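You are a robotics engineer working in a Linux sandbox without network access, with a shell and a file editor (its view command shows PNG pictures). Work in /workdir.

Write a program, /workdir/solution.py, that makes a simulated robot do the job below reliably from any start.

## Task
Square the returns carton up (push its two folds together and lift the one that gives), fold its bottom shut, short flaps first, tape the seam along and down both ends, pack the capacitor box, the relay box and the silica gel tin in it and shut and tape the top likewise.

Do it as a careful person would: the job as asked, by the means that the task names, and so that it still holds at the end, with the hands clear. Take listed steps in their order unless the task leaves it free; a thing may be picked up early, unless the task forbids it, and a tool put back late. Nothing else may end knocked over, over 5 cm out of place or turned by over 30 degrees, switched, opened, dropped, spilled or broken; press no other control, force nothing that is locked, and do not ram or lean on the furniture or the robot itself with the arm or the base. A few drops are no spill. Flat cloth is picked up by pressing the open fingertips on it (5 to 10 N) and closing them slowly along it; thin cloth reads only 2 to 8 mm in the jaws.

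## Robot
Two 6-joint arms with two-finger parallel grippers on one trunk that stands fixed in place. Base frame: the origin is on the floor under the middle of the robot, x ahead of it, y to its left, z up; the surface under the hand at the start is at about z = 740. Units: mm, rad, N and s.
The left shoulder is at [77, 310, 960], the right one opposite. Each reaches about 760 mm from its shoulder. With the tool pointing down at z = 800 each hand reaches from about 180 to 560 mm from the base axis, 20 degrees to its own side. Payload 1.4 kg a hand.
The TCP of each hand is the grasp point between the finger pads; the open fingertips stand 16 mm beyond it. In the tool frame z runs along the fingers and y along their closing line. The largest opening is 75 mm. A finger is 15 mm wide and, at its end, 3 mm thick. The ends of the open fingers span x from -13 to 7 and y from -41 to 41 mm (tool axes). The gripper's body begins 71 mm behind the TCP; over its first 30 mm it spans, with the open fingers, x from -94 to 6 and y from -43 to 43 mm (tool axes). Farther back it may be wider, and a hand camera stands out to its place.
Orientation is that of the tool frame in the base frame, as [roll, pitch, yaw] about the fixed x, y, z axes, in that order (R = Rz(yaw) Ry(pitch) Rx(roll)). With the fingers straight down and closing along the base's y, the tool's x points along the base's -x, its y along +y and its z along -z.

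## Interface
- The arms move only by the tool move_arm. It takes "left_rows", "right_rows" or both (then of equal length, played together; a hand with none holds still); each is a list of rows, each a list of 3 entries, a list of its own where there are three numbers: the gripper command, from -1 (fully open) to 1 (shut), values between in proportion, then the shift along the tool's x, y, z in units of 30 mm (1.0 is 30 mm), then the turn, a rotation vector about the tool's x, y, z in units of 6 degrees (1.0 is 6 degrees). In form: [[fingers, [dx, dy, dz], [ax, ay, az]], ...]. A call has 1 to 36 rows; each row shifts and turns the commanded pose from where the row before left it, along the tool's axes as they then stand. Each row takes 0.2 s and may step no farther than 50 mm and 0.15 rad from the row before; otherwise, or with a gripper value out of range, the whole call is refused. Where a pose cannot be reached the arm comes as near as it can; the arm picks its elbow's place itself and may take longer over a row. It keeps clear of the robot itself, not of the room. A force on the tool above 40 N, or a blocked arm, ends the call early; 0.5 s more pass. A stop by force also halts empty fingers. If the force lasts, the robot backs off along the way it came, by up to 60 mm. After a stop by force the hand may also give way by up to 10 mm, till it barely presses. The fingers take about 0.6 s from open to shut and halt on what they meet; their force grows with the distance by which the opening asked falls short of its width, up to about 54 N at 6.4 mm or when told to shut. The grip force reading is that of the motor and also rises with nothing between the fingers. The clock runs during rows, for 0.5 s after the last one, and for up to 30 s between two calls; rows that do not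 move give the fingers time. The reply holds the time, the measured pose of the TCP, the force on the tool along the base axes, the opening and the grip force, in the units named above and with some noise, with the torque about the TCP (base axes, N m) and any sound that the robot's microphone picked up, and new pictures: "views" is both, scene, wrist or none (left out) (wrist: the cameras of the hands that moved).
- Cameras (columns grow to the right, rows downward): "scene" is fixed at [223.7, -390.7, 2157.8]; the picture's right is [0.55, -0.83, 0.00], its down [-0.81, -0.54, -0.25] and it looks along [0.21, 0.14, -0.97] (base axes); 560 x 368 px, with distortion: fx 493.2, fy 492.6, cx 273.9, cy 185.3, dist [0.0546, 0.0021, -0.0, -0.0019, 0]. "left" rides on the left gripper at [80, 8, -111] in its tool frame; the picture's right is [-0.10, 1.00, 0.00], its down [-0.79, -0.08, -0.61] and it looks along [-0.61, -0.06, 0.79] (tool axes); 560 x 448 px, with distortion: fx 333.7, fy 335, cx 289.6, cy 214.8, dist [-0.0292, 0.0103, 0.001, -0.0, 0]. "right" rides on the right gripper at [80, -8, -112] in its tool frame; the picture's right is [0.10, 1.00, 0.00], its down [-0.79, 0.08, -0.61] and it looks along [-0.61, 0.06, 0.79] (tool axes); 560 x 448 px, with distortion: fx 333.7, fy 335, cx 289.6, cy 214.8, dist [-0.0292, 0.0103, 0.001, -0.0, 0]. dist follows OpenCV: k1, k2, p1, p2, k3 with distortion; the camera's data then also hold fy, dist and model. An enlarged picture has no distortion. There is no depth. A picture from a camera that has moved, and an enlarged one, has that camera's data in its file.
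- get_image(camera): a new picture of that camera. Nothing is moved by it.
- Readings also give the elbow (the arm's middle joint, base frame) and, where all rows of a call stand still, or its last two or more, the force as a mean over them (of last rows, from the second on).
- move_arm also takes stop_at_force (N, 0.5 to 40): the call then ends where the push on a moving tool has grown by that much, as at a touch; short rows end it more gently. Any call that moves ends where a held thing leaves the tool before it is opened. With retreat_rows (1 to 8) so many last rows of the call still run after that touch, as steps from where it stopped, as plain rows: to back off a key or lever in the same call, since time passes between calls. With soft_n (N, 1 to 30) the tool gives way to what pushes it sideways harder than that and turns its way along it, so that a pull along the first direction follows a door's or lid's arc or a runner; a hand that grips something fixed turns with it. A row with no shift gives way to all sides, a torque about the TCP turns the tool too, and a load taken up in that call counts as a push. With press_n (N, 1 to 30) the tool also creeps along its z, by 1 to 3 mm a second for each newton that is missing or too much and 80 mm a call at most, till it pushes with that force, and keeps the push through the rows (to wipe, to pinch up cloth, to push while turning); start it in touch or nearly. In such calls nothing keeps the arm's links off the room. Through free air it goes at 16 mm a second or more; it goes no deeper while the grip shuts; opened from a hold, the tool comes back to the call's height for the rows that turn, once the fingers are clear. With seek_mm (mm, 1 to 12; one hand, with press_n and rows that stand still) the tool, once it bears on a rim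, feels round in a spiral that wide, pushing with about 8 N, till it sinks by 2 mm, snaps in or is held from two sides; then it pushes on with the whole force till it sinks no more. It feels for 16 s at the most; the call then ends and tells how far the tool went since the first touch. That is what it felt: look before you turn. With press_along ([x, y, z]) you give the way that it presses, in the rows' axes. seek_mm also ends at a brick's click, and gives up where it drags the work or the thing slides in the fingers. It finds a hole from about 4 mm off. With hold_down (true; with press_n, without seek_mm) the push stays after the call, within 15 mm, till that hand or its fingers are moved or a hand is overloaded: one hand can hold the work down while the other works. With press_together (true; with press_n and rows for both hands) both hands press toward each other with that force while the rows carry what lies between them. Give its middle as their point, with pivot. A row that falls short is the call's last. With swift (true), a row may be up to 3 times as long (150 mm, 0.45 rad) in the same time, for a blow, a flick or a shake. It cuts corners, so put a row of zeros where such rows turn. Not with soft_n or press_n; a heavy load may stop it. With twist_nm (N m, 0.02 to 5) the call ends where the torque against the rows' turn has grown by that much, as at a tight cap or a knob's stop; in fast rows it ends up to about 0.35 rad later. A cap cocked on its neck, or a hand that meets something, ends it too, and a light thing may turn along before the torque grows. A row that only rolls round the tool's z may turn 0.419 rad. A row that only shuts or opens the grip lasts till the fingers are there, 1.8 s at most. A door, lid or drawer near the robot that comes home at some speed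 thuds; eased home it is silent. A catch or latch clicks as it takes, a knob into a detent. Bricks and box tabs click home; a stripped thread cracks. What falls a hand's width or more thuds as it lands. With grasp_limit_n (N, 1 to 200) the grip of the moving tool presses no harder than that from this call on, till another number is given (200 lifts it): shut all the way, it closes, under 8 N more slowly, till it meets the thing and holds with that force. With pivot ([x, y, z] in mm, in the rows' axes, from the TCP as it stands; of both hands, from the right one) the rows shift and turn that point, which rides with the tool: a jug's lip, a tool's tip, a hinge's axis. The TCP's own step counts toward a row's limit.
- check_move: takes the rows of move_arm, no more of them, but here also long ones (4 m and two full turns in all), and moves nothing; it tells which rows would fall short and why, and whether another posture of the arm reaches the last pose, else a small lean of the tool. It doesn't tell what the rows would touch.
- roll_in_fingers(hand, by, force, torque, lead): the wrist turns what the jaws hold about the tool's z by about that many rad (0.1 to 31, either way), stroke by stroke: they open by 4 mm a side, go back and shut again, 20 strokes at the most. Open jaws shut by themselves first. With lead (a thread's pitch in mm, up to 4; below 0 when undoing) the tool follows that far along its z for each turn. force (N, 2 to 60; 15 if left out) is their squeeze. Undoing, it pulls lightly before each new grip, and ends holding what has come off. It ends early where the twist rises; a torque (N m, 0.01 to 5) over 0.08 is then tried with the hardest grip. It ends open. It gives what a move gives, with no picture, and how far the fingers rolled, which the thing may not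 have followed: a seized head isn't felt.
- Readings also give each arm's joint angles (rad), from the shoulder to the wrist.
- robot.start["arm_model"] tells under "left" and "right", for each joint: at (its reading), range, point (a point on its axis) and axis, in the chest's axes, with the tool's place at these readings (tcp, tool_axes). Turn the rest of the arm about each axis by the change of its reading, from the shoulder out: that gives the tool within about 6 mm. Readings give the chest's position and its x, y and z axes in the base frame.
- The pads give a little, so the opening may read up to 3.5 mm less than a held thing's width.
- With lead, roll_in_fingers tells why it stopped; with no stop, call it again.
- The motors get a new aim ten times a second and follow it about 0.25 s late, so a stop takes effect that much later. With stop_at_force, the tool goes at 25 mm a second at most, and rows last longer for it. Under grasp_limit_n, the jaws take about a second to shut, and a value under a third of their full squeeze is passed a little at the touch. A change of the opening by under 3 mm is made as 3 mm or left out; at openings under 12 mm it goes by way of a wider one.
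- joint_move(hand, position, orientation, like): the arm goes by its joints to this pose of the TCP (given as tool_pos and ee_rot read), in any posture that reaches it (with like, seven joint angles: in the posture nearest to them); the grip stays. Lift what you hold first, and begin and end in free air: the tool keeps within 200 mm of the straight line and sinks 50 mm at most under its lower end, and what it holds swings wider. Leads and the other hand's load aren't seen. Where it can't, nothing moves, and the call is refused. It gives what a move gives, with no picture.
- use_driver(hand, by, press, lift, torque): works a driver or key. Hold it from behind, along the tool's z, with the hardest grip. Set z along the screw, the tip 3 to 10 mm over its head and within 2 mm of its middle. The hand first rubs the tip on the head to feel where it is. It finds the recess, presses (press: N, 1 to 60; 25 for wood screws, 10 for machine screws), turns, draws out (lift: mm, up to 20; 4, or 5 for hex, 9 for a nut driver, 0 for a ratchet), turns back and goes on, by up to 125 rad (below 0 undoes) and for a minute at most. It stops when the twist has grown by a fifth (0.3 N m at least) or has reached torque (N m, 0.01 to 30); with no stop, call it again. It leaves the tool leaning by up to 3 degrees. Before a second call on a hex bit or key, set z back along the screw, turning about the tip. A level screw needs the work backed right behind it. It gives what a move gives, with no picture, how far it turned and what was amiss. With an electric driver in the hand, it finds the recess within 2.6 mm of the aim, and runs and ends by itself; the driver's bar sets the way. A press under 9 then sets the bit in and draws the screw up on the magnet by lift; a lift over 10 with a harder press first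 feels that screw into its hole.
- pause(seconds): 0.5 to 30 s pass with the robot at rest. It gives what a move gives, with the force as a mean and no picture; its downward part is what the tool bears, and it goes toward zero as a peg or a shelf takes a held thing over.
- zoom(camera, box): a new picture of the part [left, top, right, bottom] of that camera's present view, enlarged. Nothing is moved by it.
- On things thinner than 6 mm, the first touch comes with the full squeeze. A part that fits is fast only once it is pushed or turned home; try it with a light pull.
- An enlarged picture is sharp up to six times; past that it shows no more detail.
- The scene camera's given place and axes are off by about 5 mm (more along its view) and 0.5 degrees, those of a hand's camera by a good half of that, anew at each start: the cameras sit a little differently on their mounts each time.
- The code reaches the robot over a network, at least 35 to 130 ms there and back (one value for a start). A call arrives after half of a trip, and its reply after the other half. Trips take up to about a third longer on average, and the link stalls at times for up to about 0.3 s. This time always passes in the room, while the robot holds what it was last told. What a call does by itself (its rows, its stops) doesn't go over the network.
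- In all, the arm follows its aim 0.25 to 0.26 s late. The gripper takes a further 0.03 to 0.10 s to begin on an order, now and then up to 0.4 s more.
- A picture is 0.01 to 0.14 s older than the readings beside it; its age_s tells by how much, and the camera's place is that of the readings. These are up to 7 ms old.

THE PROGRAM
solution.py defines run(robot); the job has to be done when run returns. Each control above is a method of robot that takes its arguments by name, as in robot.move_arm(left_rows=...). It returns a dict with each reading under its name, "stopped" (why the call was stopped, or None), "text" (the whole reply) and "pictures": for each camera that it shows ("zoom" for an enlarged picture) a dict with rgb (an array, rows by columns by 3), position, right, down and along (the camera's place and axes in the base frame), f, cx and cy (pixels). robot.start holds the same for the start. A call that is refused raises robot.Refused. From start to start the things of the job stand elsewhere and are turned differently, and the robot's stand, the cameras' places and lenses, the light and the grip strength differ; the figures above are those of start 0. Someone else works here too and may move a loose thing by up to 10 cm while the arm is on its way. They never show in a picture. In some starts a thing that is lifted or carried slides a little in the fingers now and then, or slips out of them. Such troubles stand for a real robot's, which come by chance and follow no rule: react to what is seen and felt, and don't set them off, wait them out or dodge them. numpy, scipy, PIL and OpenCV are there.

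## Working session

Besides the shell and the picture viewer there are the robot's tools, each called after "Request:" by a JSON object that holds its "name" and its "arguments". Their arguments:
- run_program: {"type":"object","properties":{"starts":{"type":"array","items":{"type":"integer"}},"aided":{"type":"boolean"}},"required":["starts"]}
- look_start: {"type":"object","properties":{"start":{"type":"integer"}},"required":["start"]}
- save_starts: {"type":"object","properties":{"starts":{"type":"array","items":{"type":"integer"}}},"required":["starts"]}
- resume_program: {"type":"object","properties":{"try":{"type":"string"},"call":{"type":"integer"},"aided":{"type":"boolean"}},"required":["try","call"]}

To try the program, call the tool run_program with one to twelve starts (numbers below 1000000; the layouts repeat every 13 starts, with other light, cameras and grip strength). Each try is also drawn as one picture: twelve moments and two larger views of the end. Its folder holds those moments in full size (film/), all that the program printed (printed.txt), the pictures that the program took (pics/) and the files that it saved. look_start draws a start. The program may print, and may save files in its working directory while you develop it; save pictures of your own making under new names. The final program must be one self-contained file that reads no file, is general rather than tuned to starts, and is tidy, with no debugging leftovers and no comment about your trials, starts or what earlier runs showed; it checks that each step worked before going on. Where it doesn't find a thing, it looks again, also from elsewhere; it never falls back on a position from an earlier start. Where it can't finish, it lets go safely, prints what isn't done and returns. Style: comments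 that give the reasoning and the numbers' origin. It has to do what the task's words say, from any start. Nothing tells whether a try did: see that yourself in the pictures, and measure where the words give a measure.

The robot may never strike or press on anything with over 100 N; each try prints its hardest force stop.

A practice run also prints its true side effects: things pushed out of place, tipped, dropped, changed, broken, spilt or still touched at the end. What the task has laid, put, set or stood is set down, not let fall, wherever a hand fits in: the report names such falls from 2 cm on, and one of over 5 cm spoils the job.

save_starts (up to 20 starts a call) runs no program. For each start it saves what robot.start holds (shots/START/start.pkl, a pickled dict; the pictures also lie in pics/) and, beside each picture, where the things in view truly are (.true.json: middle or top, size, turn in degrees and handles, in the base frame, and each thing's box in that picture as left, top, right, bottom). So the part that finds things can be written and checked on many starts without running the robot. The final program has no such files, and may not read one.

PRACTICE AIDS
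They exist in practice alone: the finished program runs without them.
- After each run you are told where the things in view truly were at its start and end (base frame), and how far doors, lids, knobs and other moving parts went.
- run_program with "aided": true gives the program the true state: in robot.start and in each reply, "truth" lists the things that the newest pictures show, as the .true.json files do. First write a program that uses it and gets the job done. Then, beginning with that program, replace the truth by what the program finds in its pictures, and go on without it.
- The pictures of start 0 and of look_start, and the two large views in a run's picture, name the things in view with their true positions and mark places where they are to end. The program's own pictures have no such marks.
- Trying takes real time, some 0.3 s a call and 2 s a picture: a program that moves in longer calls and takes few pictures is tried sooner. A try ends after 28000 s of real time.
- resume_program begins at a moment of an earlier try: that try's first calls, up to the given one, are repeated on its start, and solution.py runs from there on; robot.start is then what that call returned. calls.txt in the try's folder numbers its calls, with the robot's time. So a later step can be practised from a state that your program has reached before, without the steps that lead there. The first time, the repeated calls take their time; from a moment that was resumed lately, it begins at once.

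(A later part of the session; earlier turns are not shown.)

```bash
cd /workdir; ls -R runs/002_start0; cut -c1-700 runs/002_start0/printed.txt | head -60; cat runs/002_start0/calls.txt
```

```text
runs/002_start0:
calls.txt
card1.png
card2.png
card3.png
card4.png
cart.png
film
film.png
goods.png
gun.png
gun2.png
pics
printed.txt
solution.py

runs/002_start0/film:
00_0s.png
01_0s.png
02_0s.png
03_0s.png
04_0s.png
05_0s.png
06_1s.png
07_1s.png
08_1s.png
09_1s.png
10_1s.png
11_1s.png

runs/002_start0/pics:
000_left.json
000_left.png
000_right.json
000_right.png
000_scene.json
000_scene.png
001_zoom.json
001_zoom.png
002_zoom.json
002_zoom.png
003_zoom.json
003_zoom.png
004_zoom.json
004_zoom.png
005_zoom.json
005_zoom.png
006_zoom.json
006_zoom.png
007_zoom.json
007_zoom.png
008_zoom.json
008_zoom.png
/workdir/runs/002_start0 3.13.15 (main, Aug  5 2026, 12:25:43) [GCC 15.3.0] ['.link', 'solution.py', 'printed.txt', 'pics']
['Refused', 'start']
[{'name': 'returns carton', 'centre': [520.0, -148.0, 742.0], 'size': [240.0, 101.0, 4.0], 'yaw': -115.0, 'tilt': 0, 'foot_top_z': [740.0, 743.0]}, {'name': 'capacitor box', 'centre': [608.0, 157.0, 769.0], 'size': [110.0, 54.0, 42.0], 'yaw': 88.0, 'tilt': 0, 'foot_top_z': [748.0, 790.0]}, {'name': 'returns carton inside', 'top': [480.0, -129.0, 828.0], 'size': [228.0, 158.0], 'yaw': -115.0}, {'name': 'relay box', 'centre': [476.0, 171.0, 766.0], 'size': [100.0, 48.0, 36.0], 'yaw': -70.0, 'tilt': 0, 'foot_top_z': [748.0, 784.0]}, {'name': 'silica gel tin', 'centre': [333.0, 102.0, 767.0], 'size': [52.0, 52.0, 47.0], 'yaw': -41.0, 'tilt': 10, 'foot_top_z': [738.0, 797.0]}, {'name': 'returns c
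card1 dict_keys(['stopped', 'text', '5.62 times; it has an f, cx and cy of its own', 'truth', 'pictures']) {'position': array([ 223.7, -390.7, 2157.8]), 'right': array([ 0.5544, -0.8322,  0.    ]), 'down': array([-0.8051, -0.5363, -0.2533]), 'along': array([ 0.2108,  0.1405, -0.9674]), 'f': 2772.4, 'cx': -34.5, 'cy': 927.9, 'age_s': 0.075, 'rgb': (369, 560, 3)}
5.62 times; it has an f, cx and cy of its own
card2 dict_keys(['stopped', 'text', '5.65 times; it has an f, cx and cy of its own', 'truth', 'pictures']) {'position': array([ 223.7, -390.7, 2157.8]), 'right': array([ 0.5544, -0.8322,  0.    ]), 'down': array([-0.8051, -0.5363, -0.2533]), 'along': array([ 0.2108,  0.1405, -0.9674]), 'f': 2788.1, 'cx': -512.8, 'cy': 790.8, 'age_s': 0.098, 'rgb': (369, 560, 3)}
5.65 times; it has an f, cx and cy of its own
card3 dict_keys(['stopped', 'text', '5.61 times; it has an f, cx and cy of its own', 'truth', 'pictures']) {'position': array([ 223.7, -390.7, 2157.8]), 'right': array([ 0.5544, -0.8322,  0.    ]), 'down': array([-0.8051, -0.5363, -0.2533]), 'along': array([ 0.2108,  0.1405, -0.9674]), 'f': 2767.9, 'cx': -34.4, 'cy': 648.3, 'age_s': 0.064, 'rgb': (369, 560, 3)}
5.61 times; it has an f, cx and cy of its own
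card4 dict_keys(['stopped', 'text', '5.64 times; it has an f, cx and cy of its own', 'truth', 'pictures']) {'position': array([ 223.7, -390.7, 2157.8]), 'right': array([ 0.5544, -0.8322,  0.    ]), 'down': array([-0.8051, -0.5363, -0.2533]), 'along': array([ 0.2108,  0.1405, -0.9674]), 'f': 2783.6, 'cx': -428.9, 'cy': 510.1, 'age_s': 0.097, 'rgb': (369, 560, 3)}
5.64 times; it has an f, cx and cy of its own
gun dict_keys(['stopped', 'text', '3.70 times; it has an f, cx and cy of its own', 'truth', 'pictures']) {'position': array([ 223.7, -390.7, 2157.8]), 'right': array([ 0.5544, -0.8322,  0.    ]), 'down': array([-0.8051, -0.5363, -0.2533]), 'along': array([ 0.2108,  0.1405, -0.9674]), 'f': 1827.2, 'cx': -184.6, 'cy': -201.7, 'age_s': 0.053, 'rgb': (369, 560, 3)}
3.70 times; it has an f, cx and cy of its own
gun2 dict_keys(['stopped', 'text', '6.16 times; it has an f, cx and cy of its own', 'truth', 'pictures']) {'position': array([ 223.7, -390.7, 2157.8]), 'right': array([ 0.5544, -0.8322,  0.    ]), 'down': array([-0.8051, -0.5363, -0.2533]), 'along': array([ 0.2108,  0.1405, -0.9674]), 'f': 3040.5, 'cx': -539.9, 'cy': -354.3, 'age_s': 0.086, 'rgb': (369, 560, 3)}
6.16 times; it has an f, cx and cy of its own
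cart dict_keys(['stopped', 'text', '2.11 times; it has an f, cx and cy of its own', 'truth', 'pictures']) {'position': array([ 223.7, -390.7, 2157.8]), 'right': array([ 0.5544, -0.8322,  0.    ]), 'down': array([-0.8051, -0.5363, -0.2533]), 'along': array([ 0.2108,  0.1405, -0.9674]), 'f': 1041.0, 'cx': 251.2, 'cy': 127.2, 'age_s': 0.052, 'rgb': (369, 560, 3)}
2.11 times; it has an f, cx and cy of its own
goods dict_keys(['stopped', 'text', '2.96 times; it has an f, cx and cy of its own', 'truth', 'pictures']) {'position': array([ 223.7, -390.7, 2157.8]), 'right': array([ 0.5544, -0.8322,  0.    ]), 'down': array([-0.8051, -0.5363, -0.2533]), 'along': array([ 0.2108,  0.1405, -0.9674]), 'f': 1458.5, 'cx': 570.5, 'cy': 310.7, 'age_s': 0.075, 'rgb': (369, 560, 3)}
2.96 times; it has an f, cx and cy of its own
[{'name': 'returns carton', 'centre': [520.0, -148.0, 742.0], 'size': [240.0, 101.0, 4.0], 'yaw': -115.0, 'tilt': 0, 'foot_top_z': [740.0, 743.0]}, {'name': 'capacitor box', 'centre': [608.0, 157.0, 769.0], 'size': [110.0, 54.0, 42.0], 'yaw': 88.0, 'tilt': 0, 'foot_top_z': [748.0, 790.0]}, {'name': 'returns carton inside', 'top': [480.0, -129.0, 828.0], 'size': [228.0, 158.0], 'yaw': -115.0}, {'name': 'relay box', 'centre': [476.0, 171.0, 766.0], 'size': [100.0, 48.0, 36.0], 'yaw': -70.0, 'tilt': 0, 'foot_top_z': [748.0, 784.0]}, {'name': 'silica gel tin', 'centre': [333.0, 102.0, 767.0], 'size': [52.0, 52.0, 47.0], 'yaw': -41.0, 'tilt': 10, 'foot_top_z': [738.0, 797.0]}, {'name': 'returns c
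{'stopped': None, 'text': 'right hand would fall short: row 2, 3 (row 2: joint 4 at its end (1 is at the shoulder); short by 81.0 mm and 0.0 rad; no clear posture reaches the last pose from here)', 'right hand would fall short': 'row 2, 3 (row 2: joint 4 at its end (1 is at the shoulder); short by 81.0 mm and 0.0 rad; no clear posture reaches the last pose from here)', 'truth': [{'name': 'returns carton', 'centre': [520.0, -148.0, 742.0], 'size': [240.0, 101.0, 4.0], 'yaw': -115.0, 'tilt': 0, 'foot_top_z': [740.0, 743.0]}, {'name': 'capacitor box', 'centre': [608.0, 157.0, 769.0], 'size': [110.0, 54.0, 42.0], 'yaw': 88.0, 'tilt': 0, 'foot_top_z': [748.0, 790.0]}, {'name': 'returns carton ins
1 0.1 s zoom
2 0.2 s zoom
3 0.3 s zoom
4 0.4 s zoom
5 0.5 s zoom
6 0.6 s zoom
7 0.7 s zoom
8 0.8 s zoom
9 0.8 s check_move
```

View /workdir/runs/002_start0/film.png

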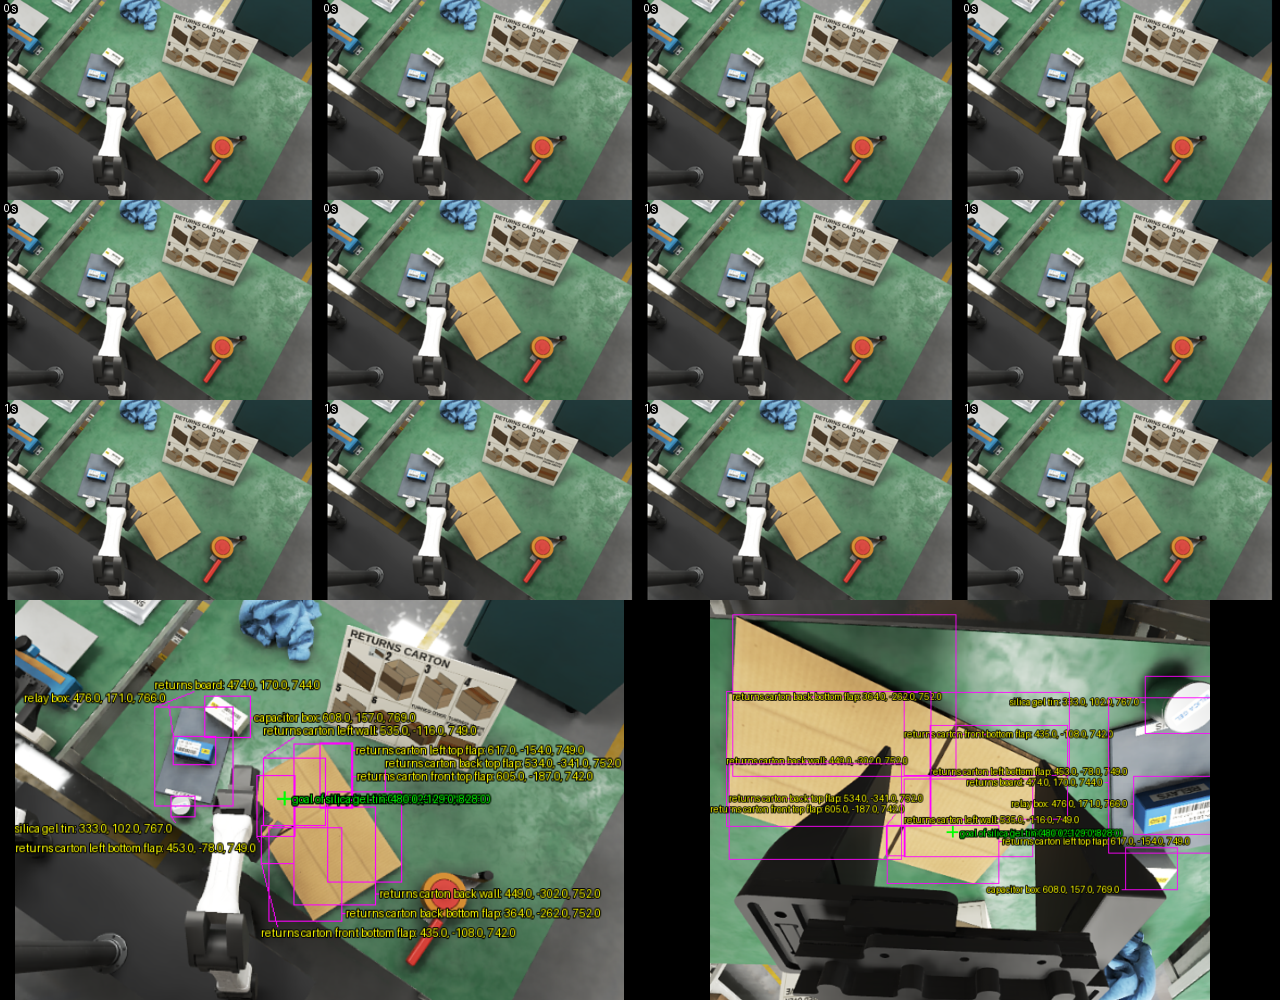

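```bash
cd /workdir/runs/002_start0; python3 -c "
import cv2,numpy as np
n='card1 card2 gun card3 card4 gun2 cart goods goods'.split()
ims=[cv2.imread(a+'.png') for a in n]
cv2.imwrite('/tmp/a.png',np.vstack([np.hstack(ims[i:i+3]) for i in (0,3,6)]))"
```

```text
(no output)
```

View /tmp/a.png

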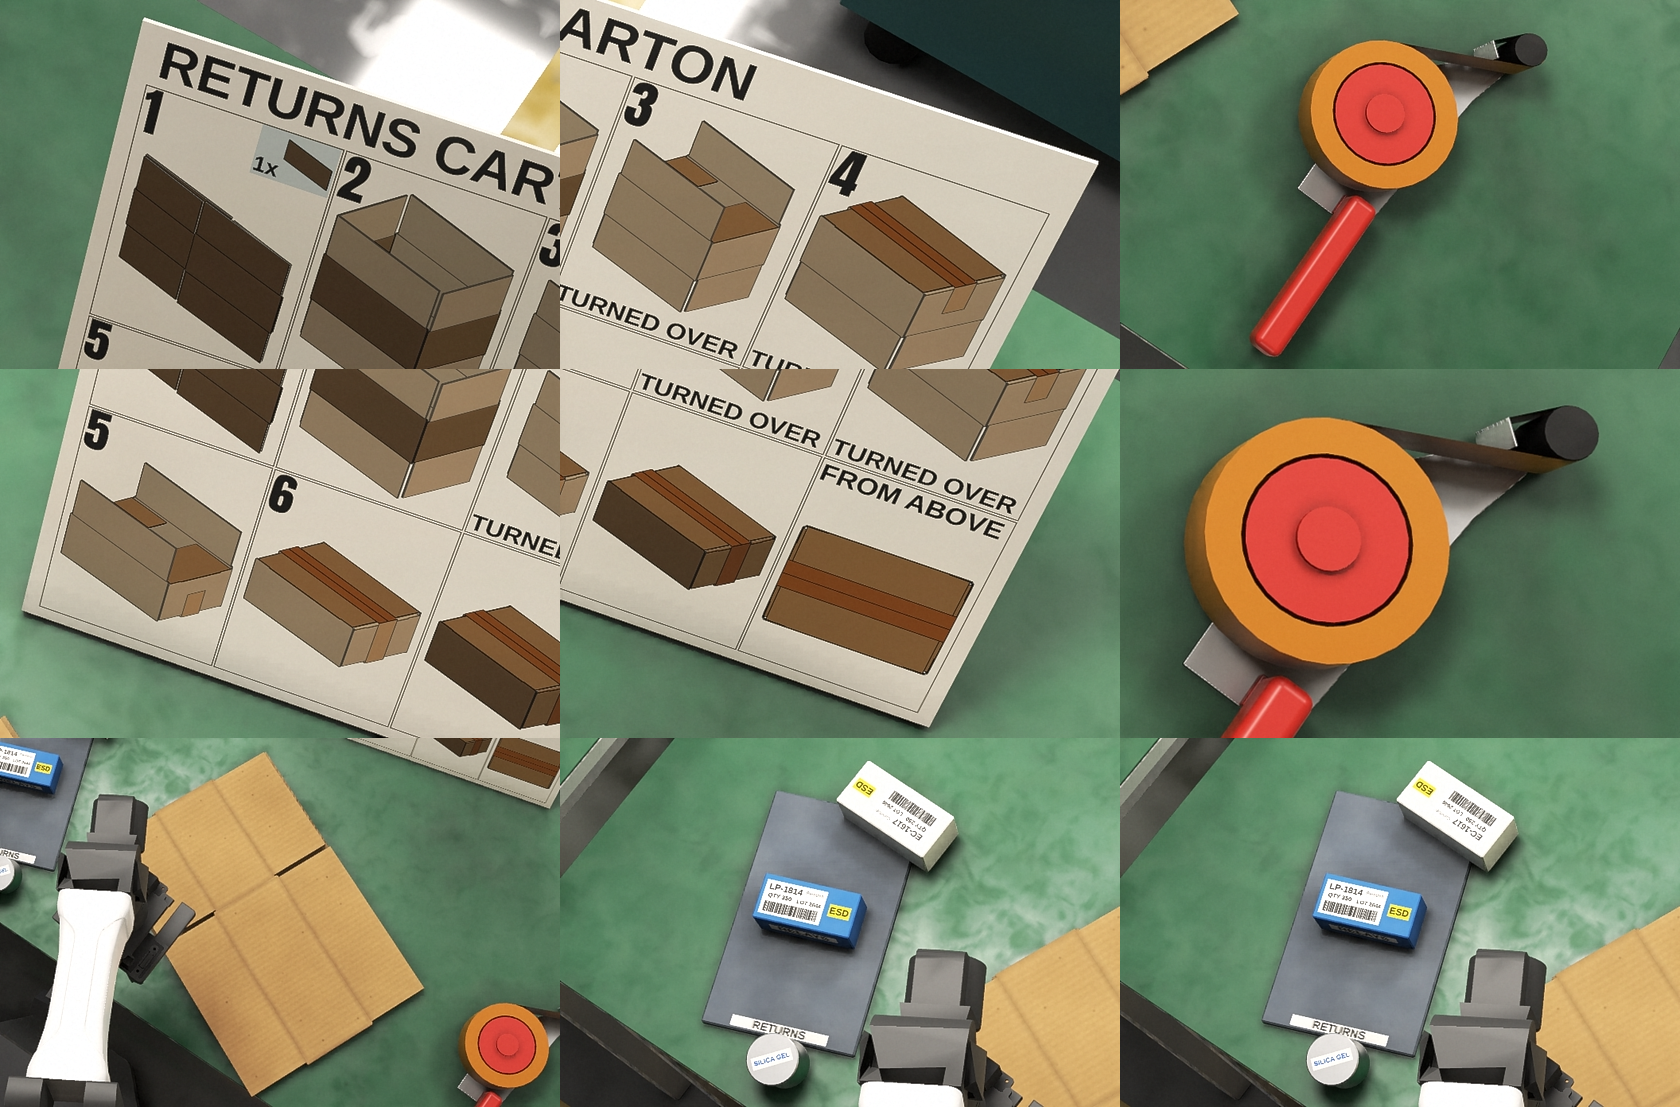

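```bash
cd /workdir; python3 -c "
import pickle,numpy as np
from scipy.spatial.transform import Rotation as Ro
np.set_printoptions(precision=3,suppress=True,linewidth=150)
for st in (0,5):
  s=pickle.load(open(f'shots/{st}/start.pkl','rb'))
  for h in ('left','right'):
    m=s['arm_model'][h]
    P=np.array(m['point']);A=np.array(m['axis']);q=np.array(m['at']);t=np.array(m['tcp']);R=np.array(m['tool_axes']).T
    q0=np.array([0,0,0,np.pi/2,0,np.pi/2,0])
    for i in range(7):
        if i==2: continue
        r=Ro.from_rotvec(A[i]/np.linalg.norm(A[i])*(q0[i]-q[i])).as_matrix()
        P[i+1:]=(P[i+1:]-P[i])@r.T+P[i];A[i+1:]=A[i+1:]@r.T;t=r@(t-P[i])+P[i];R=r@R
    print(h);print(np.hstack([P,A]));print(t);print(R)
"
python3 - <<'E'
import json,glob
for i in range(13):
  for c in ('scene','left','right'):
    d=json.load(open(f'/workdir/shots/{i}/pics/000_{c}.true.json'))
    for t in d['things']:
        if 'gun' in t['name']: print(i,c,t)
names=set()
for f in glob.glob('/workdir/shots/*/pics/*.true.json'):
    names|={t['name'] for t in json.load(open(f))['things']}
print(names)
E
```

```text
left
[[ 60.    300.    -40.9     0.      0.     -1.   ]
 [ 79.982 300.024   0.      0.      1.      0.   ]
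 [ 79.982 300.024   0.      0.      0.      0.   ]
 [ 80.019 299.929 264.017   0.      1.     -0.   ]
 [324.941 299.968 324.005   0.      1.     -0.   ]
 [398.935 300.016 363.608   0.     -0.      1.   ]
 [434.243 299.96  324.067  -1.      0.      0.   ]]
[565.209 299.986 280.055]
[[-0.  0.  1.]
 [ 0.  1. -0.]
 [-1.  0. -0.]]
right
[[  60.    -300.     -40.9      0.       0.       1.   ]
 [  80.032 -300.015   -0.       0.       1.       0.   ]
 [  80.032 -300.015   -0.       0.       0.       0.   ]
 [  80.039 -299.987  264.015    0.       1.      -0.   ]
 [ 325.032 -299.985  324.048    0.       1.      -0.   ]
 [ 399.077 -300.036  363.482   -0.       0.      -1.   ]
 [ 434.333 -299.982  323.971    1.       0.      -0.   ]]
[ 565.392 -299.955  280.044]
[[-0. -0.  1.]
 [ 0.  1.  0.]
 [-1.  0. -0.]]
left
[[ 60.    300.    -40.9     0.      0.     -1.   ]
 [ 79.997 300.031   0.      0.      1.      0.   ]
 [ 79.997 300.031   0.      0.      0.      0.   ]
 [ 80.054 299.969 263.983   0.      1.     -0.   ]
 [325.067 299.989 323.992   0.      1.      0.   ]
 [399.04  300.047 363.454  -0.      0.      1.   ]
 [434.367 299.971 323.946  -1.     -0.     -0.   ]]
[565.327 300.029 279.914]
[[ 0. -0.  1.]
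 [-0.  1.  0.]
 [-1. -0.  0.]]
right
[[  60.    -300.     -40.9      0.       0.       1.   ]
 [  80.008 -299.937    0.       0.       1.       0.   ]
 [  80.008 -299.937    0.       0.       0.       0.   ]
 [  80.044 -299.972  263.971    0.       1.      -0.   ]
 [ 324.969 -299.95   324.007    0.       1.      -0.   ]
 [ 398.994 -300.042  363.56     0.      -0.      -1.   ]
 [ 434.271 -299.976  324.071    1.      -0.       0.   ]]
[ 565.231 -300.033  280.051]
[[ 0.  0.  1.]
 [-0.  1. -0.]
 [-1. -0.  0.]]
9 scene {'name': 'red tape gun', 'centre': [504.0, -667.0, 769.0], 'size': [307.0, 125.0, 58.0], 'yaw': 16.0, 'tilt': 0, 'foot_top_z': [740.0, 798.0], 'handles': [[418.0, -709.0, 769.0]], 'box': [269, 32, 333, 71]}
9 left {'name': 'red tape gun', 'centre': [504.0, -667.0, 769.0], 'size': [307.0, 125.0, 58.0], 'yaw': 16.0, 'tilt': 0, 'foot_top_z': [740.0, 798.0], 'handles': [[418.0, -709.0, 769.0]]}
9 right {'name': 'red tape gun', 'centre': [504.0, -667.0, 769.0], 'size': [307.0, 125.0, 58.0], 'yaw': 16.0, 'tilt': 0, 'foot_top_z': [740.0, 798.0], 'handles': [[418.0, -709.0, 769.0]], 'box': [-3, 125, 63, 271]}
{'returns carton front top flap', 'returns carton back wall', 'red tape gun', 'relay box', 'returns carton back bottom flap', 'returns carton front bottom flap', 'returns carton', 'returns carton right bottom flap', 'returns carton inside', 'returns carton left bottom flap', 'capacitor box', 'silica gel tin', 'returns carton left top flap', 'returns board', 'returns carton right wall', 'returns carton left wall', 'returns carton back top flap'}
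```

```bash
mkdir -p /workdir/dev; cd /workdir/dev; cat > kin.py <<'E'
import numpy as np
from scipy.spatial.transform import Rotation as Ro
np.set_printoptions(precision=1,suppress=True,linewidth=170)
def A(*a): return np.array(a,float)
def unit(v):
    v=np.asarray(v,float); return v/np.linalg.norm(v)
def rot(axis,a): return Ro.from_rotvec(unit(axis)*a).as_matrix()
X,Y,Z=np.eye(3)
D=np.pi/180
def Rz(a): return rot(Z,a)
def Ry(a): return rot(Y,a)
def Rx(a): return rot(X,a)
def rv(R): return Ro.from_matrix(R).as_rotvec()
R_FWD=np.array([[0,0,1],[0,1,0],[-1,0,0]],float)
LO=A(-2.583,-1.536,0.035,-1.536,-1.536,-2.059); HI=A(3.019,2.059,3.054,1.536,1.536,2.059)
SIDE={'left':1,'right':-1}
def canon(h,q):
    s=-SIDE[h]
    return A(s*q[0],q[1],q[3],q[4],-s*(q[5]-np.pi/2),s*q[6])
def uncanon(h,c):
    s=-SIDE[h]
    return [s*c[0],c[1],0.0,c[2],c[3],-s*c[4]+np.pi/2,s*c[5]]
def fk(h,c,full=False):
    o=A(60,300*SIDE[h],960)
    R1=Rz(c[0]); p2=o+R1@A(20,0,0)
    R2=R1@Ry(c[1]); p3=p2+R2@A(0,0,264)
    R3=R2@Ry(c[2]-np.pi/2); p4=p3+R3@A(245,0,60)
    R4=R3@Ry(c[3]); p5=p4+R4@A(74,0,0)
    R5=R4@Rz(c[4]); R6=R5@Rx(c[5])
    R=R6@R_FWD; p=p5+R@A(44,0,166.3)
    if full: return p,R,[o,p2,p3,p4,p5],[Z,R1@Y,R1@Y,R1@Y,R4@Z,R5@X]
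    return p,R
def wrap(a): return (a+np.pi)%(2*np.pi)-np.pi
def ik(h,p,R):
    """returns (c, margin)  margin<0 unreachable"""
    o=A(60,300*SIDE[h],960)
    w=p-R@A(44,0,166.3)-o
    a1=np.arctan2(w[1],w[0]); R1=Rz(a1)
    w=R1.T@w; M=R1.T@R@R_FWD.T
    pitch=np.arctan2(-M[2,0],M[0,0]); yaw=np.arcsin(np.clip(M[1,0],-1,1)); roll=np.arctan2(-M[1,2],M[1,1])
    u=w-Ry(pitch)@A(74,0,0)-A(20,0,0)
    d=np.hypot(u[0],u[2]); l1,l2=264,np.hypot(245,60)
    cs=(d*d-l1*l1-l2*l2)/(2*l1*l2)
    e=np.arccos(np.clip(cs,-1,1))
    a2=np.arctan2(u[0],u[2])-np.arctan2(l2*np.sin(e),l1+l2*np.cos(e))
    a3=e+np.arctan2(60,245)
    a4=wrap(pitch-(a2+a3-np.pi/2))
    c=A(a1,a2,a3,a4,yaw,roll)
    m=min((c[1:]-LO[1:]).min(),(HI[1:]-c[1:]).min(),(l1+l2-d)/200)
    return c,m
def tool(z,y=None,x=None):
    z=unit(z)
    if y is not None:
        y=np.asarray(y,float);y=unit(y-z*(y@z)); x=np.cross(y,z)
    else:
        x=np.asarray(x,float);x=unit(x-z*(x@z)); y=np.cross(z,x)
    return np.column_stack([x,y,z])
DOWN=tool(-Z,Y)
def down(yaw=0,lean=0,side=0):
    """tool down, heading yaw (deg); lean>0: fingertips point ahead along heading; side>0: tips point to the heading's left"""
    return Rz(yaw*D)@Rx(side*D)@Ry(-lean*D)@DOWN
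E
cat > lib.py <<'E'
import cv2,pickle,time,os
from kin import *
H=('left','right')
class Rig:
    def __init__(s,robot,cmd=None):
        s.robot=robot; s.r=robot.start; s.n=0
        s.cmd={h:s.pose(h) for h in H}
        s.g={h:(-1.0 if s.r[h+'_grip_width']>70 else 1.0) for h in H}
    def pose(s,h):
        return np.array(s.r[h+'_tool_pos'],float),Ro.from_euler('xyz',s.r[h+'_ee_rot']).as_matrix()
    def say(s,tag=''):
        o=[f"[{tag}] t={s.r['clock']:.1f} stop={s.r['stopped']}"]
        for h in H:
            p,R=s.pose(h);cp,cR=s.cmd[h]
            o.append(f"   {h[0]} p={p} err={p-cp} aerr={rv(R@cR.T)/D} F={np.array(s.r[h+'_wrist_force'])} T={s.r[h+'_ft_torque']} w={s.r[h+'_grip_width']} gf={s.r[h+'_gripper_force']}")
        ex=[l for l in s.r['text'].split('\n') if not l.startswith(('clock','left_','right_','chest'))]
        print('\n'.join(o+['   | '+l for l in ex]))
    def call(s,**k):
        s.r=s.robot.move_arm(**k); return s.r
    def play(s,paths,views=None,**k):
        """paths: hand -> list of (p,R,g) one per row"""
        n=max(len(v) for v in paths.values())
        paths={h:list(v)+[v[-1]]*(n-len(v)) for h,v in paths.items()}
        for i in range(0,n,36):
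            a={}
            for h,v in paths.items():
                p0,R0=s.cmd[h];rows=[]
                for p,R,g in v[i:i+36]:
                    rows.append([float(g),(R0.T@(p-p0)/30).tolist(),(rv(R0.T@R)/(6*D)).tolist()]);p0,R0=p,R
                a[h+'_rows']=rows;s.cmd[h]=(p0,R0);s.g[h]=g
            if views and i+36>=n: a['views']=views
            s.call(**a,**k)
            if s.r['stopped']:
                print('STOPPED',s.r['stopped'])
                for h in paths: s.cmd[h]=s.pose(h)
                break
        return s.r
    def line(s,h,pts,step=30,astep=0.12,n=None):
        out=[];p0,R0=s.cmd[h];g=s.g[h]
        for w in pts:
            p=p0 if w[0] is None else np.array(w[0],float);R=R0 if len(w)<2 or w[1] is None else w[1]
            if len(w)>2:g=w[2]
            v=rv(R0.T@R);m=n or max(1,int(np.ceil(max(np.linalg.norm(p-p0)/step,np.linalg.norm(v)/astep))))
            for i in range(1,m+1): out.append((p0+(p-p0)*i/m,R0@Ro.from_rotvec(v*i/m).as_matrix(),g))
            p0,R0=p,R
        return out
    def go(s,left=None,right=None,step=30,astep=0.12,hold=0,**k):
        P={}
        for h,v in (('left',left),('right',right)):
            if v is not None:
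                P[h]=s.line(h,v if isinstance(v,list) else [v],step,astep);P[h]+=[P[h][-1]]*hold
                m=min(ik(h,p,R)[1] for p,R,g in P[h])
                if m<0.02: print('WARN margin',h,round(m,2))
        return s.play(P,**k)
    def grip(s,h,g,n=2,**k):
        return s.play({h:[s.cmd[h]+(g,)]*n},**k)
    def pic(s,cam,name=None,box=None):
        r=s.robot.get_image(camera=cam) if box is None else s.robot.zoom(camera=cam,box=box)
        p=r['pictures'][cam if box is None else 'zoom']
        if name:
            s.n+=1;f=f'v{s.n:02d}_{name}'
            cv2.imwrite(f+'.png',p['rgb'][:,:,::-1]);pickle.dump((p,{k:v for k,v in s.r.items() if k!='pictures'},r.get('truth')),open(f+'.pkl','wb'))
        s.truth=r.get('truth')
        return p
    def look(s,pt,size=300,name='z',cam='scene'):
        c=s.robot.start['pictures'].get(cam) if cam=='scene' else None
        if c is None:
            if not hasattr(s,'sc') or cam!='scene': c=s.pic(cam)
            else: c=s.sc
        if cam=='scene': s.sc=c
        u=project(c,pt);d=(np.array(pt)-c['position'])@c['along'];w=size*c['f']/d/2
        hh,ww=c['rgb'].shape[:2];w2=min(w*ww/hh,ww/2);w=min(w,hh/2)
        x=np.clip(u[0],w2,ww-w2);y=np.clip(u[1],w,hh-w)
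        return s.pic(cam,name,[int(x-w2),int(y-w),int(x+w2),int(y+w)])
def project(c,P):
    d=np.asarray(P,float)-c['position'];z=d@c['along'];x=d@c['right']/z;y=d@c['down']/z
    if 'dist' in c:
        k1,k2,p1,p2,k3=c['dist'];r=x*x+y*y;f=1+k1*r+k2*r*r+k3*r**3
        x,y=x*f+2*p1*x*y+p2*(r+2*x*x),y*f+p1*(r+2*y*y)+2*p2*x*y
    return np.stack([c['cx']+c['f']*x,c['cy']+c.get('fy',c['f'])*y],-1)
def ray(c,uv):
    uv=np.asarray(uv,float);x=(uv[...,0]-c['cx'])/c['f'];y=(uv[...,1]-c['cy'])/c.get('fy',c['f'])
    if 'dist' in c:
        k1,k2,p1,p2,k3=c['dist'];x0,y0=x,y
        for _ in range(8):
            r=x*x+y*y;f=1+k1*r+k2*r*r+k3*r**3
            x,y=(x0-2*p1*x*y-p2*(r+2*x*x))/f,(y0-p1*(r+2*y*y)-2*p2*x*y)/f
    return x[...,None]*c['right']+y[...,None]*c['down']+c['along']
def onz(c,uv,z):
    d=ray(c,uv);return c['position']+d*((z-c['position'][2])/d[...,2])[...,None]
def T(truth,name):
    for t in truth or []:
        if t['name']==name: return t
E
cat > mont.py <<'E'
import sys,glob,cv2,numpy as np,os
# mont.py run pattern cols [scale]
run=sorted(glob.glob(f'/workdir/runs/{int(sys.argv[1]):03d}_*')) if sys.argv[1].isdigit() else [sys.argv[1]]
pats=sys.argv[2].split(',') if len(sys.argv)>2 else ['v*.png']
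cols=int(sys.argv[3]) if len(sys.argv)>3 else 3
sc=float(sys.argv[4]) if len(sys.argv)>4 else 1
fs=[f for r in run for p in pats for f in sorted(glob.glob(r+'/'+p)) if f.endswith(('.png','.jpg'))]
ims=[cv2.imread(f) for f in fs]
W=int(560*sc);ims=[cv2.resize(i,(W,int(i.shape[0]*W/i.shape[1])),interpolation=cv2.INTER_AREA if sc<1 else cv2.INTER_CUBIC) for i in ims]
for i,f in zip(ims,fs):
    cv2.putText(i,os.path.basename(f)[:-4],(3,14),0,.5,(0,0,0),3);cv2.putText(i,os.path.basename(f)[:-4],(3,14),0,.5,(0,255,255),1)
rows=[]
for i in range(0,len(ims),cols):
    r=ims[i:i+cols];h=max(a.shape[0] for a in r);o=np.zeros((h,W*cols,3),np.uint8)
    for j,a in enumerate(r):o[:a.shape[0],j*W:(j+1)*W]=a
    rows.append(o)
cv2.imwrite('/tmp/a.png',np.vstack(rows));print(len(ims),'pics')
E
python3 -c "
from lib import *
s=pickle.load(open('../shots/0/start.pkl','rb'))
np.set_printoptions(precision=3)
for h in H:
    c=canon(h,s[h+'_joint angles']);p,R=fk(h,c);print(c,p,s[h+'_tool_pos'],ik(h,p,R),R)
c=s['pictures']['scene']
print(onz(c,[395,271],798),onz(c,[365,332],780),onz(c,[390,296],780),onz(c,[433,254],798))
for st in range(13):
    s=pickle.load(open(f'../shots/{st}/start.pkl','rb'));c=s['pictures']['scene']
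    mm=2.0;xs=np.arange(1000,100,-mm);ys=np.arange(500,-900,-mm)
    P=np.stack(np.broadcast_arrays(xs[:,None],ys[None,:],745.),-1);uv=project(c,P).astype('f4')
    im=cv2.remap(c['rgb'][:,:,::-1],uv[...,0],uv[...,1],cv2.INTER_LINEAR)
    for x in range(200,1000,100): cv2.line(im,(0,int((1000-x)/mm)),(700,int((1000-x)/mm)),(255,255,255) if x!=500 else (0,0,255),1)
    for y in range(-800,500,100): cv2.line(im,(int((500-y)/mm),0),(int((500-y)/mm),450),(255,255,255) if y else (0,0,255),1)
    os.makedirs('/tmp/top',exist_ok=True);cv2.imwrite(f'/tmp/top/{st:02d}.png',im)
"; python3 mont.py /tmp/top '*.png' 3
```

```text
[0.524 0.084 1.625 1.428 0.007 0.52 ] [ 270.112  448.054 1008.434] [270.5, 447.5, 1008.7] (array([0.524, 0.084, 1.625, 1.428, 0.007, 0.52 ]), np.float64(0.10799999999999921)) [[-1.    -0.004  0.   ]
 [-0.004  1.     0.009]
 [-0.     0.009 -1.   ]]
[0.529 0.255 1.604 1.279 0.004 0.527] [ 308.694 -128.255  963.002] [308.6, -128.2, 963.2] (array([0.529, 0.255, 1.604, 1.279, 0.004, 0.527]), np.float64(0.2570000000000001)) [[-1.    -0.002  0.001]
 [-0.002  1.     0.005]
 [-0.001  0.005 -1.   ]]
[ 501.995 -600.591  798.   ] [ 322.015 -617.073  780.   ] [ 439.959 -625.554  780.   ] [ 599.582 -663.424  798.   ]
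13 pics
```

View /tmp/a.png

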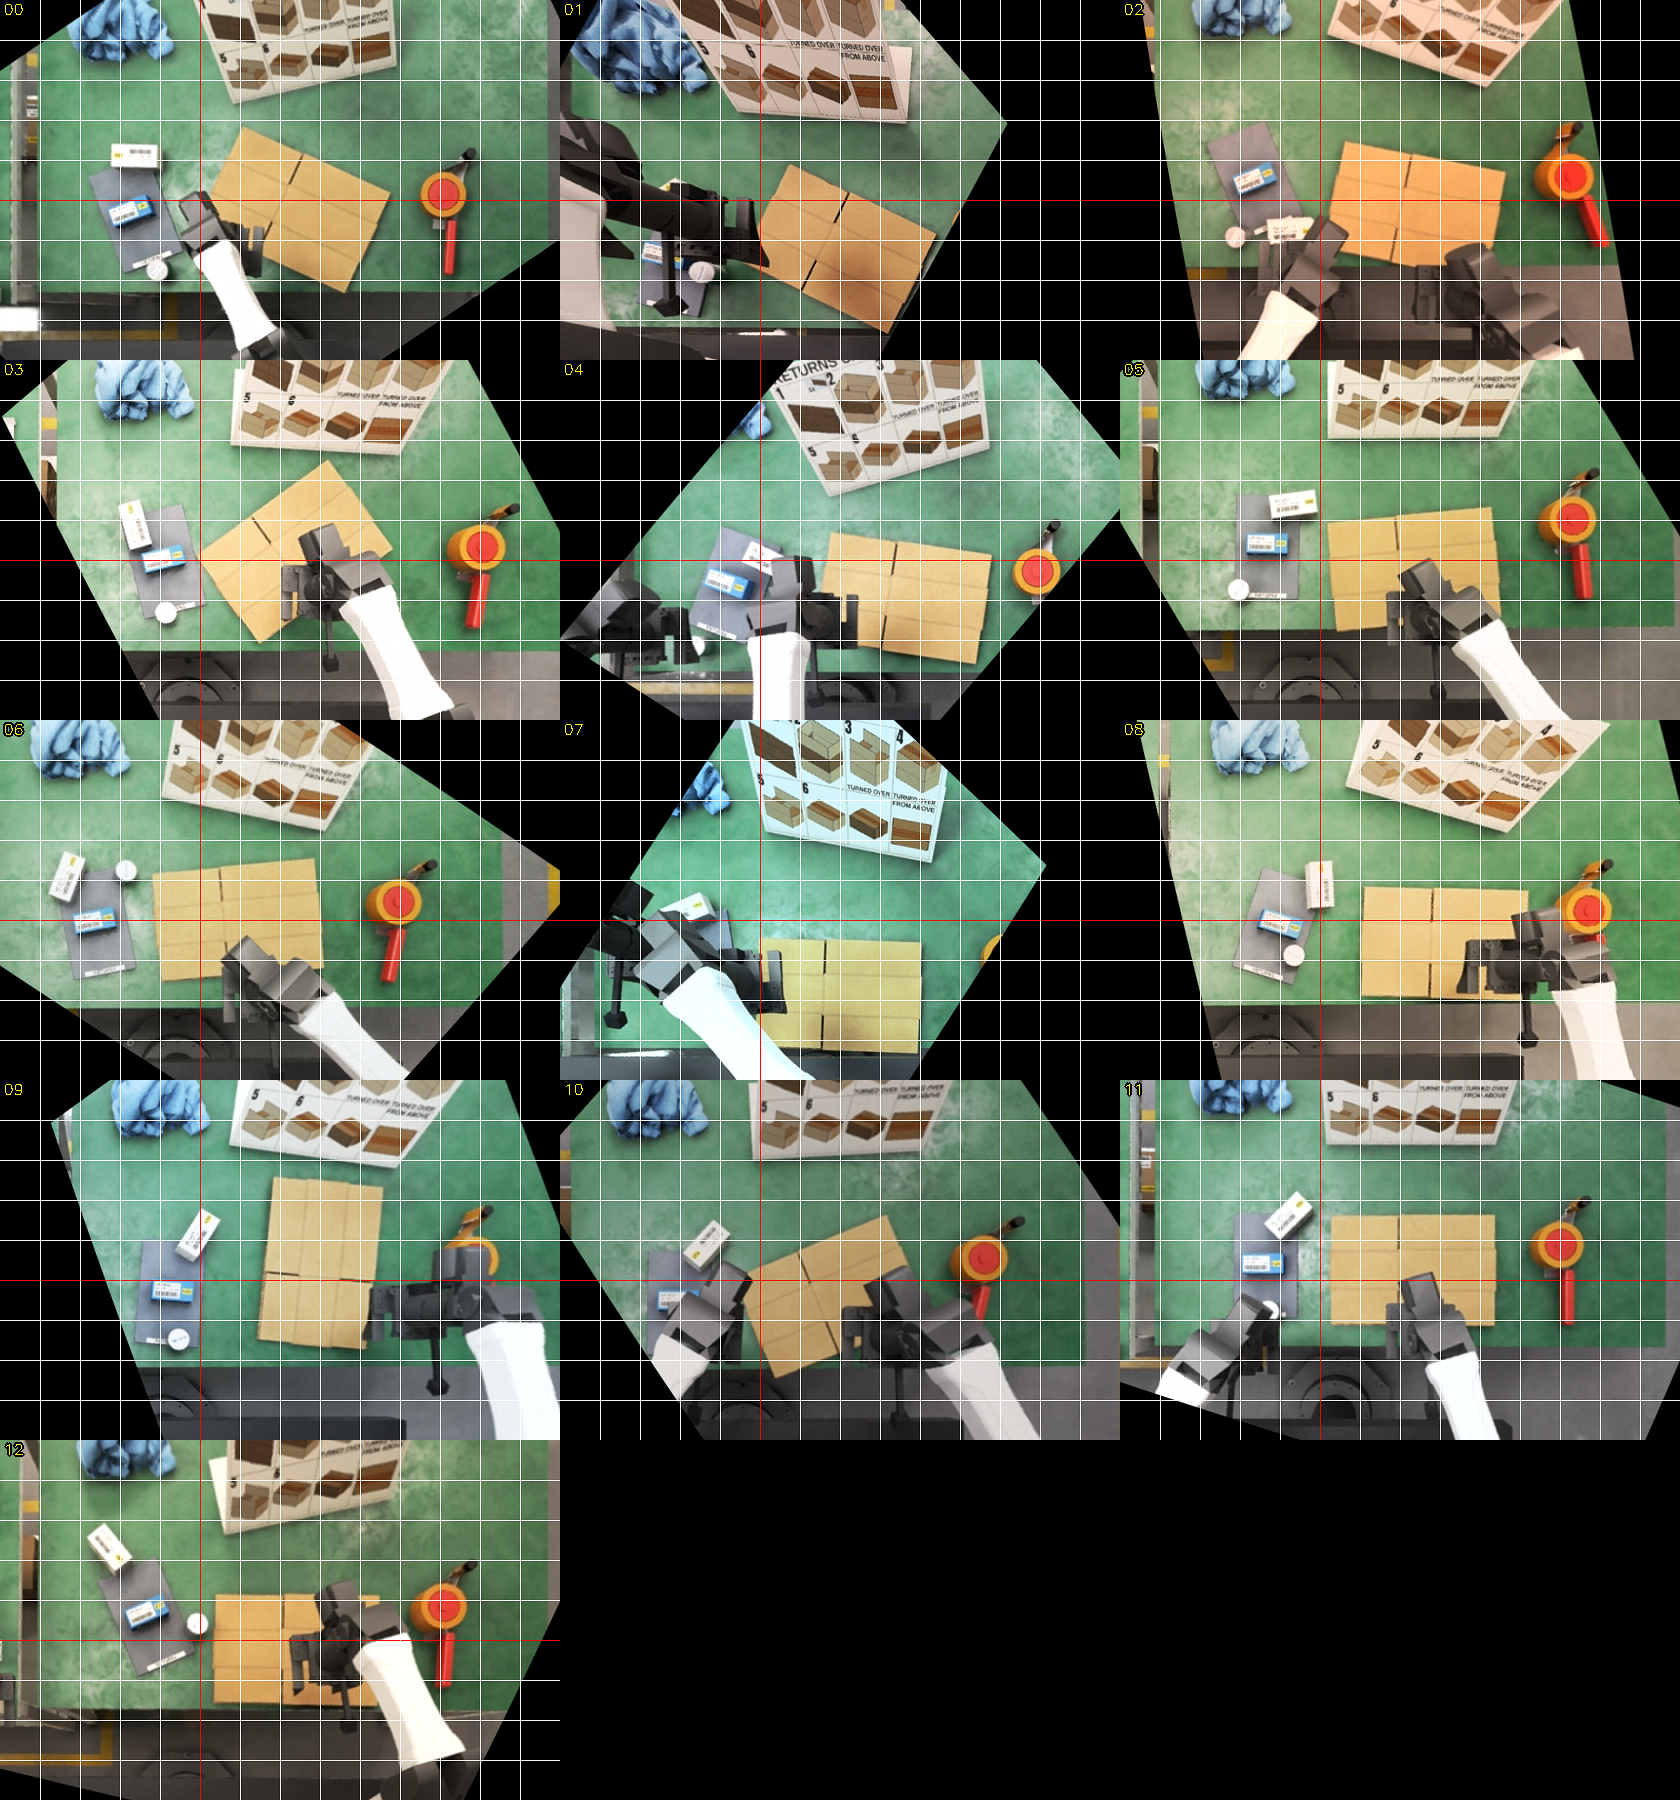

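```bash
cd /workdir; cat > solution.py <<'E'
import sys; sys.path.insert(0,'/workdir/dev')
from lib import *
def run(robot):
    t0=time.time()
    g=Rig(robot); g.say('start')
    for i in range(3):
        g.grip('right',-1); g.say('still')
    g.go(right=([450,-500,930],down(0)),hold=2); g.say('moved')
    for i in range(3):
        g.grip('right',-1); g.say('still')
    print('real',time.time()-t0)
    g.go(right=([520,-620,900],down(0,10)),hold=2); g.say('over gun')
    g.pic('right','gun_top'); print(T(g.truth,'red tape gun'))
    g.look(g.pose('right')[0]+A(0,0,100),450,'hand')
    g.go(right=([600,-620,860],down(0,10)),hold=2); g.say('over gun')
    g.pic('right','gun_top2')
    g.look([580,-650,770],130,'gz',cam='right')
    g.go(right=([560,-560,860],down(-90,20)),hold=2); g.say('gun from left')
    g.pic('right','gun_l')
    g.look([580,-650,770],130,'gz',cam='right')
    g.go(right=([500,-560,830],down(-60,50)),hold=2); g.say('gun from left')
    g.pic('right','gun_l')
    g.look([580,-650,770],130,'gz',cam='right')
    g.go(right=[([500,-560,900],down(-60,50)),([600,-700,880],down(0,20)),([600,-730,850],down(50,20))],hold=2); g.say('gun from right')
    g.pic('right','gun_r')
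    g.look([580,-650,770],130,'gz',cam='right')
    g.go(right=[([500,-560,900],down(0,20)),([420,-430,800],down(40,40))],hold=2); g.say('fold')
    g.pic('right','fold')
    g.look(g.pose('right')[0]+A(0,0,100),450,'hand')
    print('real',time.time()-t0)
E
```

```text
(no output)
```

Request:
{"name": "run_program", "arguments": {"starts": [0], "aided": true}}

```text
start 0: the program ran to its end; ended at 24 s after 29 calls; force stops 0; side effects: none; picture: runs/003_start0/film.png
truly, at the start (base frame, mm): returns carton middle [520.0, -148.0, 742.0], turned -115.0 degrees; capacitor box middle [608.0, 157.0, 769.0], turned 88.0 degrees; returns carton inside top [480.0, -129.0, 828.0], turned -115.0 degrees; relay box middle [476.0, 171.0, 766.0], turned -70.0 degrees; silica gel tin middle [333.0, 102.0, 767.0], turned -41.0 degrees; returns carton front bottom flap middle [435.0, -108.0, 742.0], turned to 0.0 degrees (shut 90.0, open 0.0); returns carton back bottom flap middle [364.0, -262.0, 752.0], turned to 0.0 degrees (shut 90.0, open 0.0); returns carton left bottom flap middle [453.0, -78.0, 749.0], turned to 0.0 degrees (shut 90.0, open 0.0); returns carton back wall middle [449.0, -302.0, 752.0], turned to 178.0 degrees (shut 90.0, open 0.0); returns carton left wall middle [535.0, -116.0, 749.0], turned to 2.0 degrees (shut 90.0, open 0.0); returns carton front top flap middle [605.0, -187.0, 742.0], turned to 0.0 degrees (shut 90.0, open 0.0); returns carton back top flap middle [534.0, -341.0, 752.0], turned to 0.0 degrees (shut 90.0, open 0.0); returns carton left top flap middle [617.0, -154.0, 749.0], turned to 0.0 degrees (shut 90.0, open 0.0); returns board middle [474.0, 170.0, 744.0], turned -70.0 degrees
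truly, at the end (base frame, mm): returns carton middle [520.0, -148.0, 742.0], turned -115.0 degrees; capacitor box middle [608.0, 157.0, 769.0], turned 88.0 degrees; returns carton inside top [480.0, -129.0, 828.0], turned -115.0 degrees; relay box middle [476.0, 171.0, 766.0], turned -70.0 degrees; silica gel tin middle [333.0, 102.0, 767.0], turned -41.0 degrees; red tape gun middle [473.0, -597.0, 769.0], turned -4.0 degrees; returns carton back top flap middle [534.0, -341.0, 752.0], turned to 0.0 degrees (shut 90.0, open 0.0); returns carton back wall middle [449.0, -302.0, 752.0], turned to 178.0 degrees (shut 90.0, open 0.0); returns carton back bottom flap middle [364.0, -262.0, 752.0], turned to 0.0 degrees (shut 90.0, open 0.0); returns carton front top flap middle [605.0, -187.0, 742.0], turned to 0.0 degrees (shut 90.0, open 0.0); returns carton left top flap middle [617.0, -154.0, 749.0], turned to 0.0 degrees (shut 90.0, open 0.0); returns carton left wall middle [535.0, -116.0, 749.0], turned to 2.0 degrees (shut 90.0, open 0.0); returns carton front bottom flap middle [435.0, -108.0, 742.0], turned to 0.0 degrees (shut 90.0, open 0.0); returns board middle [474.0, 170.0, 744.0], turned -70.0 degrees; returns carton left bottom flap middle [453.0, -78.0, 749.0], turned to 0.0 degrees (shut 90.0, open 0.0); leaflet middle [890.0, -256.0, 873.0], turned -77.0 degrees
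truly, parts that move: returns carton front bottom flap turns from 90 (shut) to 0 (open) degrees: 0 at the start, 0 to 0 on the way, 0 at the end; returns carton back bottom flap turns from 90 (shut) to 0 (open) degrees: 0 at the start, 0 to 0 on the way, 0 at the end; returns carton left bottom flap turns from 90 (shut) to 0 (open) degrees: 0 at the start, 0 to 0 on the way, 0 at the end; returns carton back wall turns from 90 (shut) to 0 (open) degrees: 178 at the start, 178 to 178 on the way, 178 at the end; returns carton left wall turns from 90 (shut) to 0 (open) degrees: 2 at the start, 2 to 2 on the way, 2 at the end; returns carton front top flap turns from 90 (shut) to 0 (open) degrees: 0 at the start, 0 to 0 on the way, 0 at the end; returns carton back top flap turns from 90 (shut) to 0 (open) degrees: 0 at the start, 0 to 0 on the way, 0 at the end; returns carton left top flap turns from 90 (shut) to 0 (open) degrees: 0 at the start, 0 to 0 on the way, 0 at the end
ize': [307.0, 125.0, 58.0], 'yaw': -4.0, 'tilt': 0, 'foot_top_z': [740.0, 798.0], 'handles': [[379.0, -608.0, 769.0]]}
WARN margin right -0.55
[over gun] t=11.4 stop=None
   l p=[ 270.4  447.6 1008.6] err=[-0.1  0.1 -0.1] aerr=[0. 0. 0.] F=[0.2 0.2 0.9] T=[-0.01, 0.02, 0.01] w=75.0 gf=0.0
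   r p=[ 459.  -508.9  920.2] err=[-141.   111.1   60.2] aerr=[-0.3  8.9 -0.1] F=[-2.6  0.5 -1.8] T=[-0.02, 0.01, 0.02] w=75.0 gf=0.1
   | right hand out of reach, approached as far as the arm can: row 1 (row 1: joint 4 at its end (1 is at the shoulder); short by 20.0 mm and 0.0 rad)
   | right joints allow a turn about the tool's z of: [0.175, -1.571]
WARN margin right -0.51
[gun from left] t=15.4 stop=None
   l p=[ 270.4  447.5 1008.6] err=[-0.1  0.  -0.1] aerr=[0. 0. 0.] F=[-0.3 -0.1  0.4] T=[0.03, -0.02, 0.01] w=75.0 gf=0.0
   r p=[ 421.4 -447.6  925. ] err=[-138.6  112.4   65. ] aerr=[ 0.   9.1 -0. ] F=[-3.5  0.8 -1.2] T=[0.01, -0.01, -0.01] w=75.0 gf=0.1
   | right joints allow a turn about the tool's z of: [0.698, -3.491]
WARN margin right -0.02
[gun from left] t=18.1 stop=None
   l p=[ 270.4  447.6 1008.6] err=[-0.1  0.1 -0.1] aerr=[0. 0. 0.] F=[ 0.1  1.2 -0.6] T=[-0.01, 0.0, -0.01] w=75.0 gf=0.1
   r p=[ 357.  -446.5  905.3] err=[-143.   113.5   75.3] aerr=[-0.1  9.2 -0.1] F=[ 2.1 -1.7  0.5] T=[-0.01, 0.01, -0.01] w=75.0 gf=0.2
   | right joints allow a turn about the tool's z of: [1.396, -2.793]
WARN margin right -0.84
[gun from right] t=21.5 stop=None
   l p=[ 270.5  447.5 1008.6] err=[ 0.   0.  -0.1] aerr=[0. 0. 0.] F=[ 0.1 -0.5  0.4] T=[-0.01, 0.01, 0.01] w=75.0 gf=0.0
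   r p=[ 461.3 -583.   941.2] err=[-138.7  147.    91.2] aerr=[ -4.6   7.1 -51.8] F=[ 0.6  0.3 -1.3] T=[-0.01, 0.01, -0.03] w=75.0 gf=0.0
   | right hand out of reach, approached as far as the arm can: row 13 (row 13: joint 4 at its end (1 is at the shoulder); short by 6.0 mm and 0.035 rad)
   | right joints allow a turn about the tool's z of: [0.0, -1.396]
WARN margin right -0.71
[fold] t=23.6 stop=None
   l p=[ 270.4  447.6 1008.6] err=[-0.1  0.1 -0.1] aerr=[0. 0. 0.] F=[ 0.2 -0.7 -0.5] T=[0.02, 0.0, 0.0] w=75.0 gf=0.0
   r p=[ 511.6 -459.7  965.7] err=[ 91.6 -29.7 165.7] aerr=[ -6.4  27.4 -74.3] F=[ 2.6 -1.1 -0.1] T=[-0.03, 0.0, -0.01] w=75.0 gf=0.1
   | right hand out of reach, approached as far as the arm can: row 6 (row 6: joint 4 at its end (1 is at the shoulder); short by 18.0 mm and 0.07 rad)
   | right joints allow a turn about the tool's z of: [1.745, -2.443]
real 28.253875255584717
```

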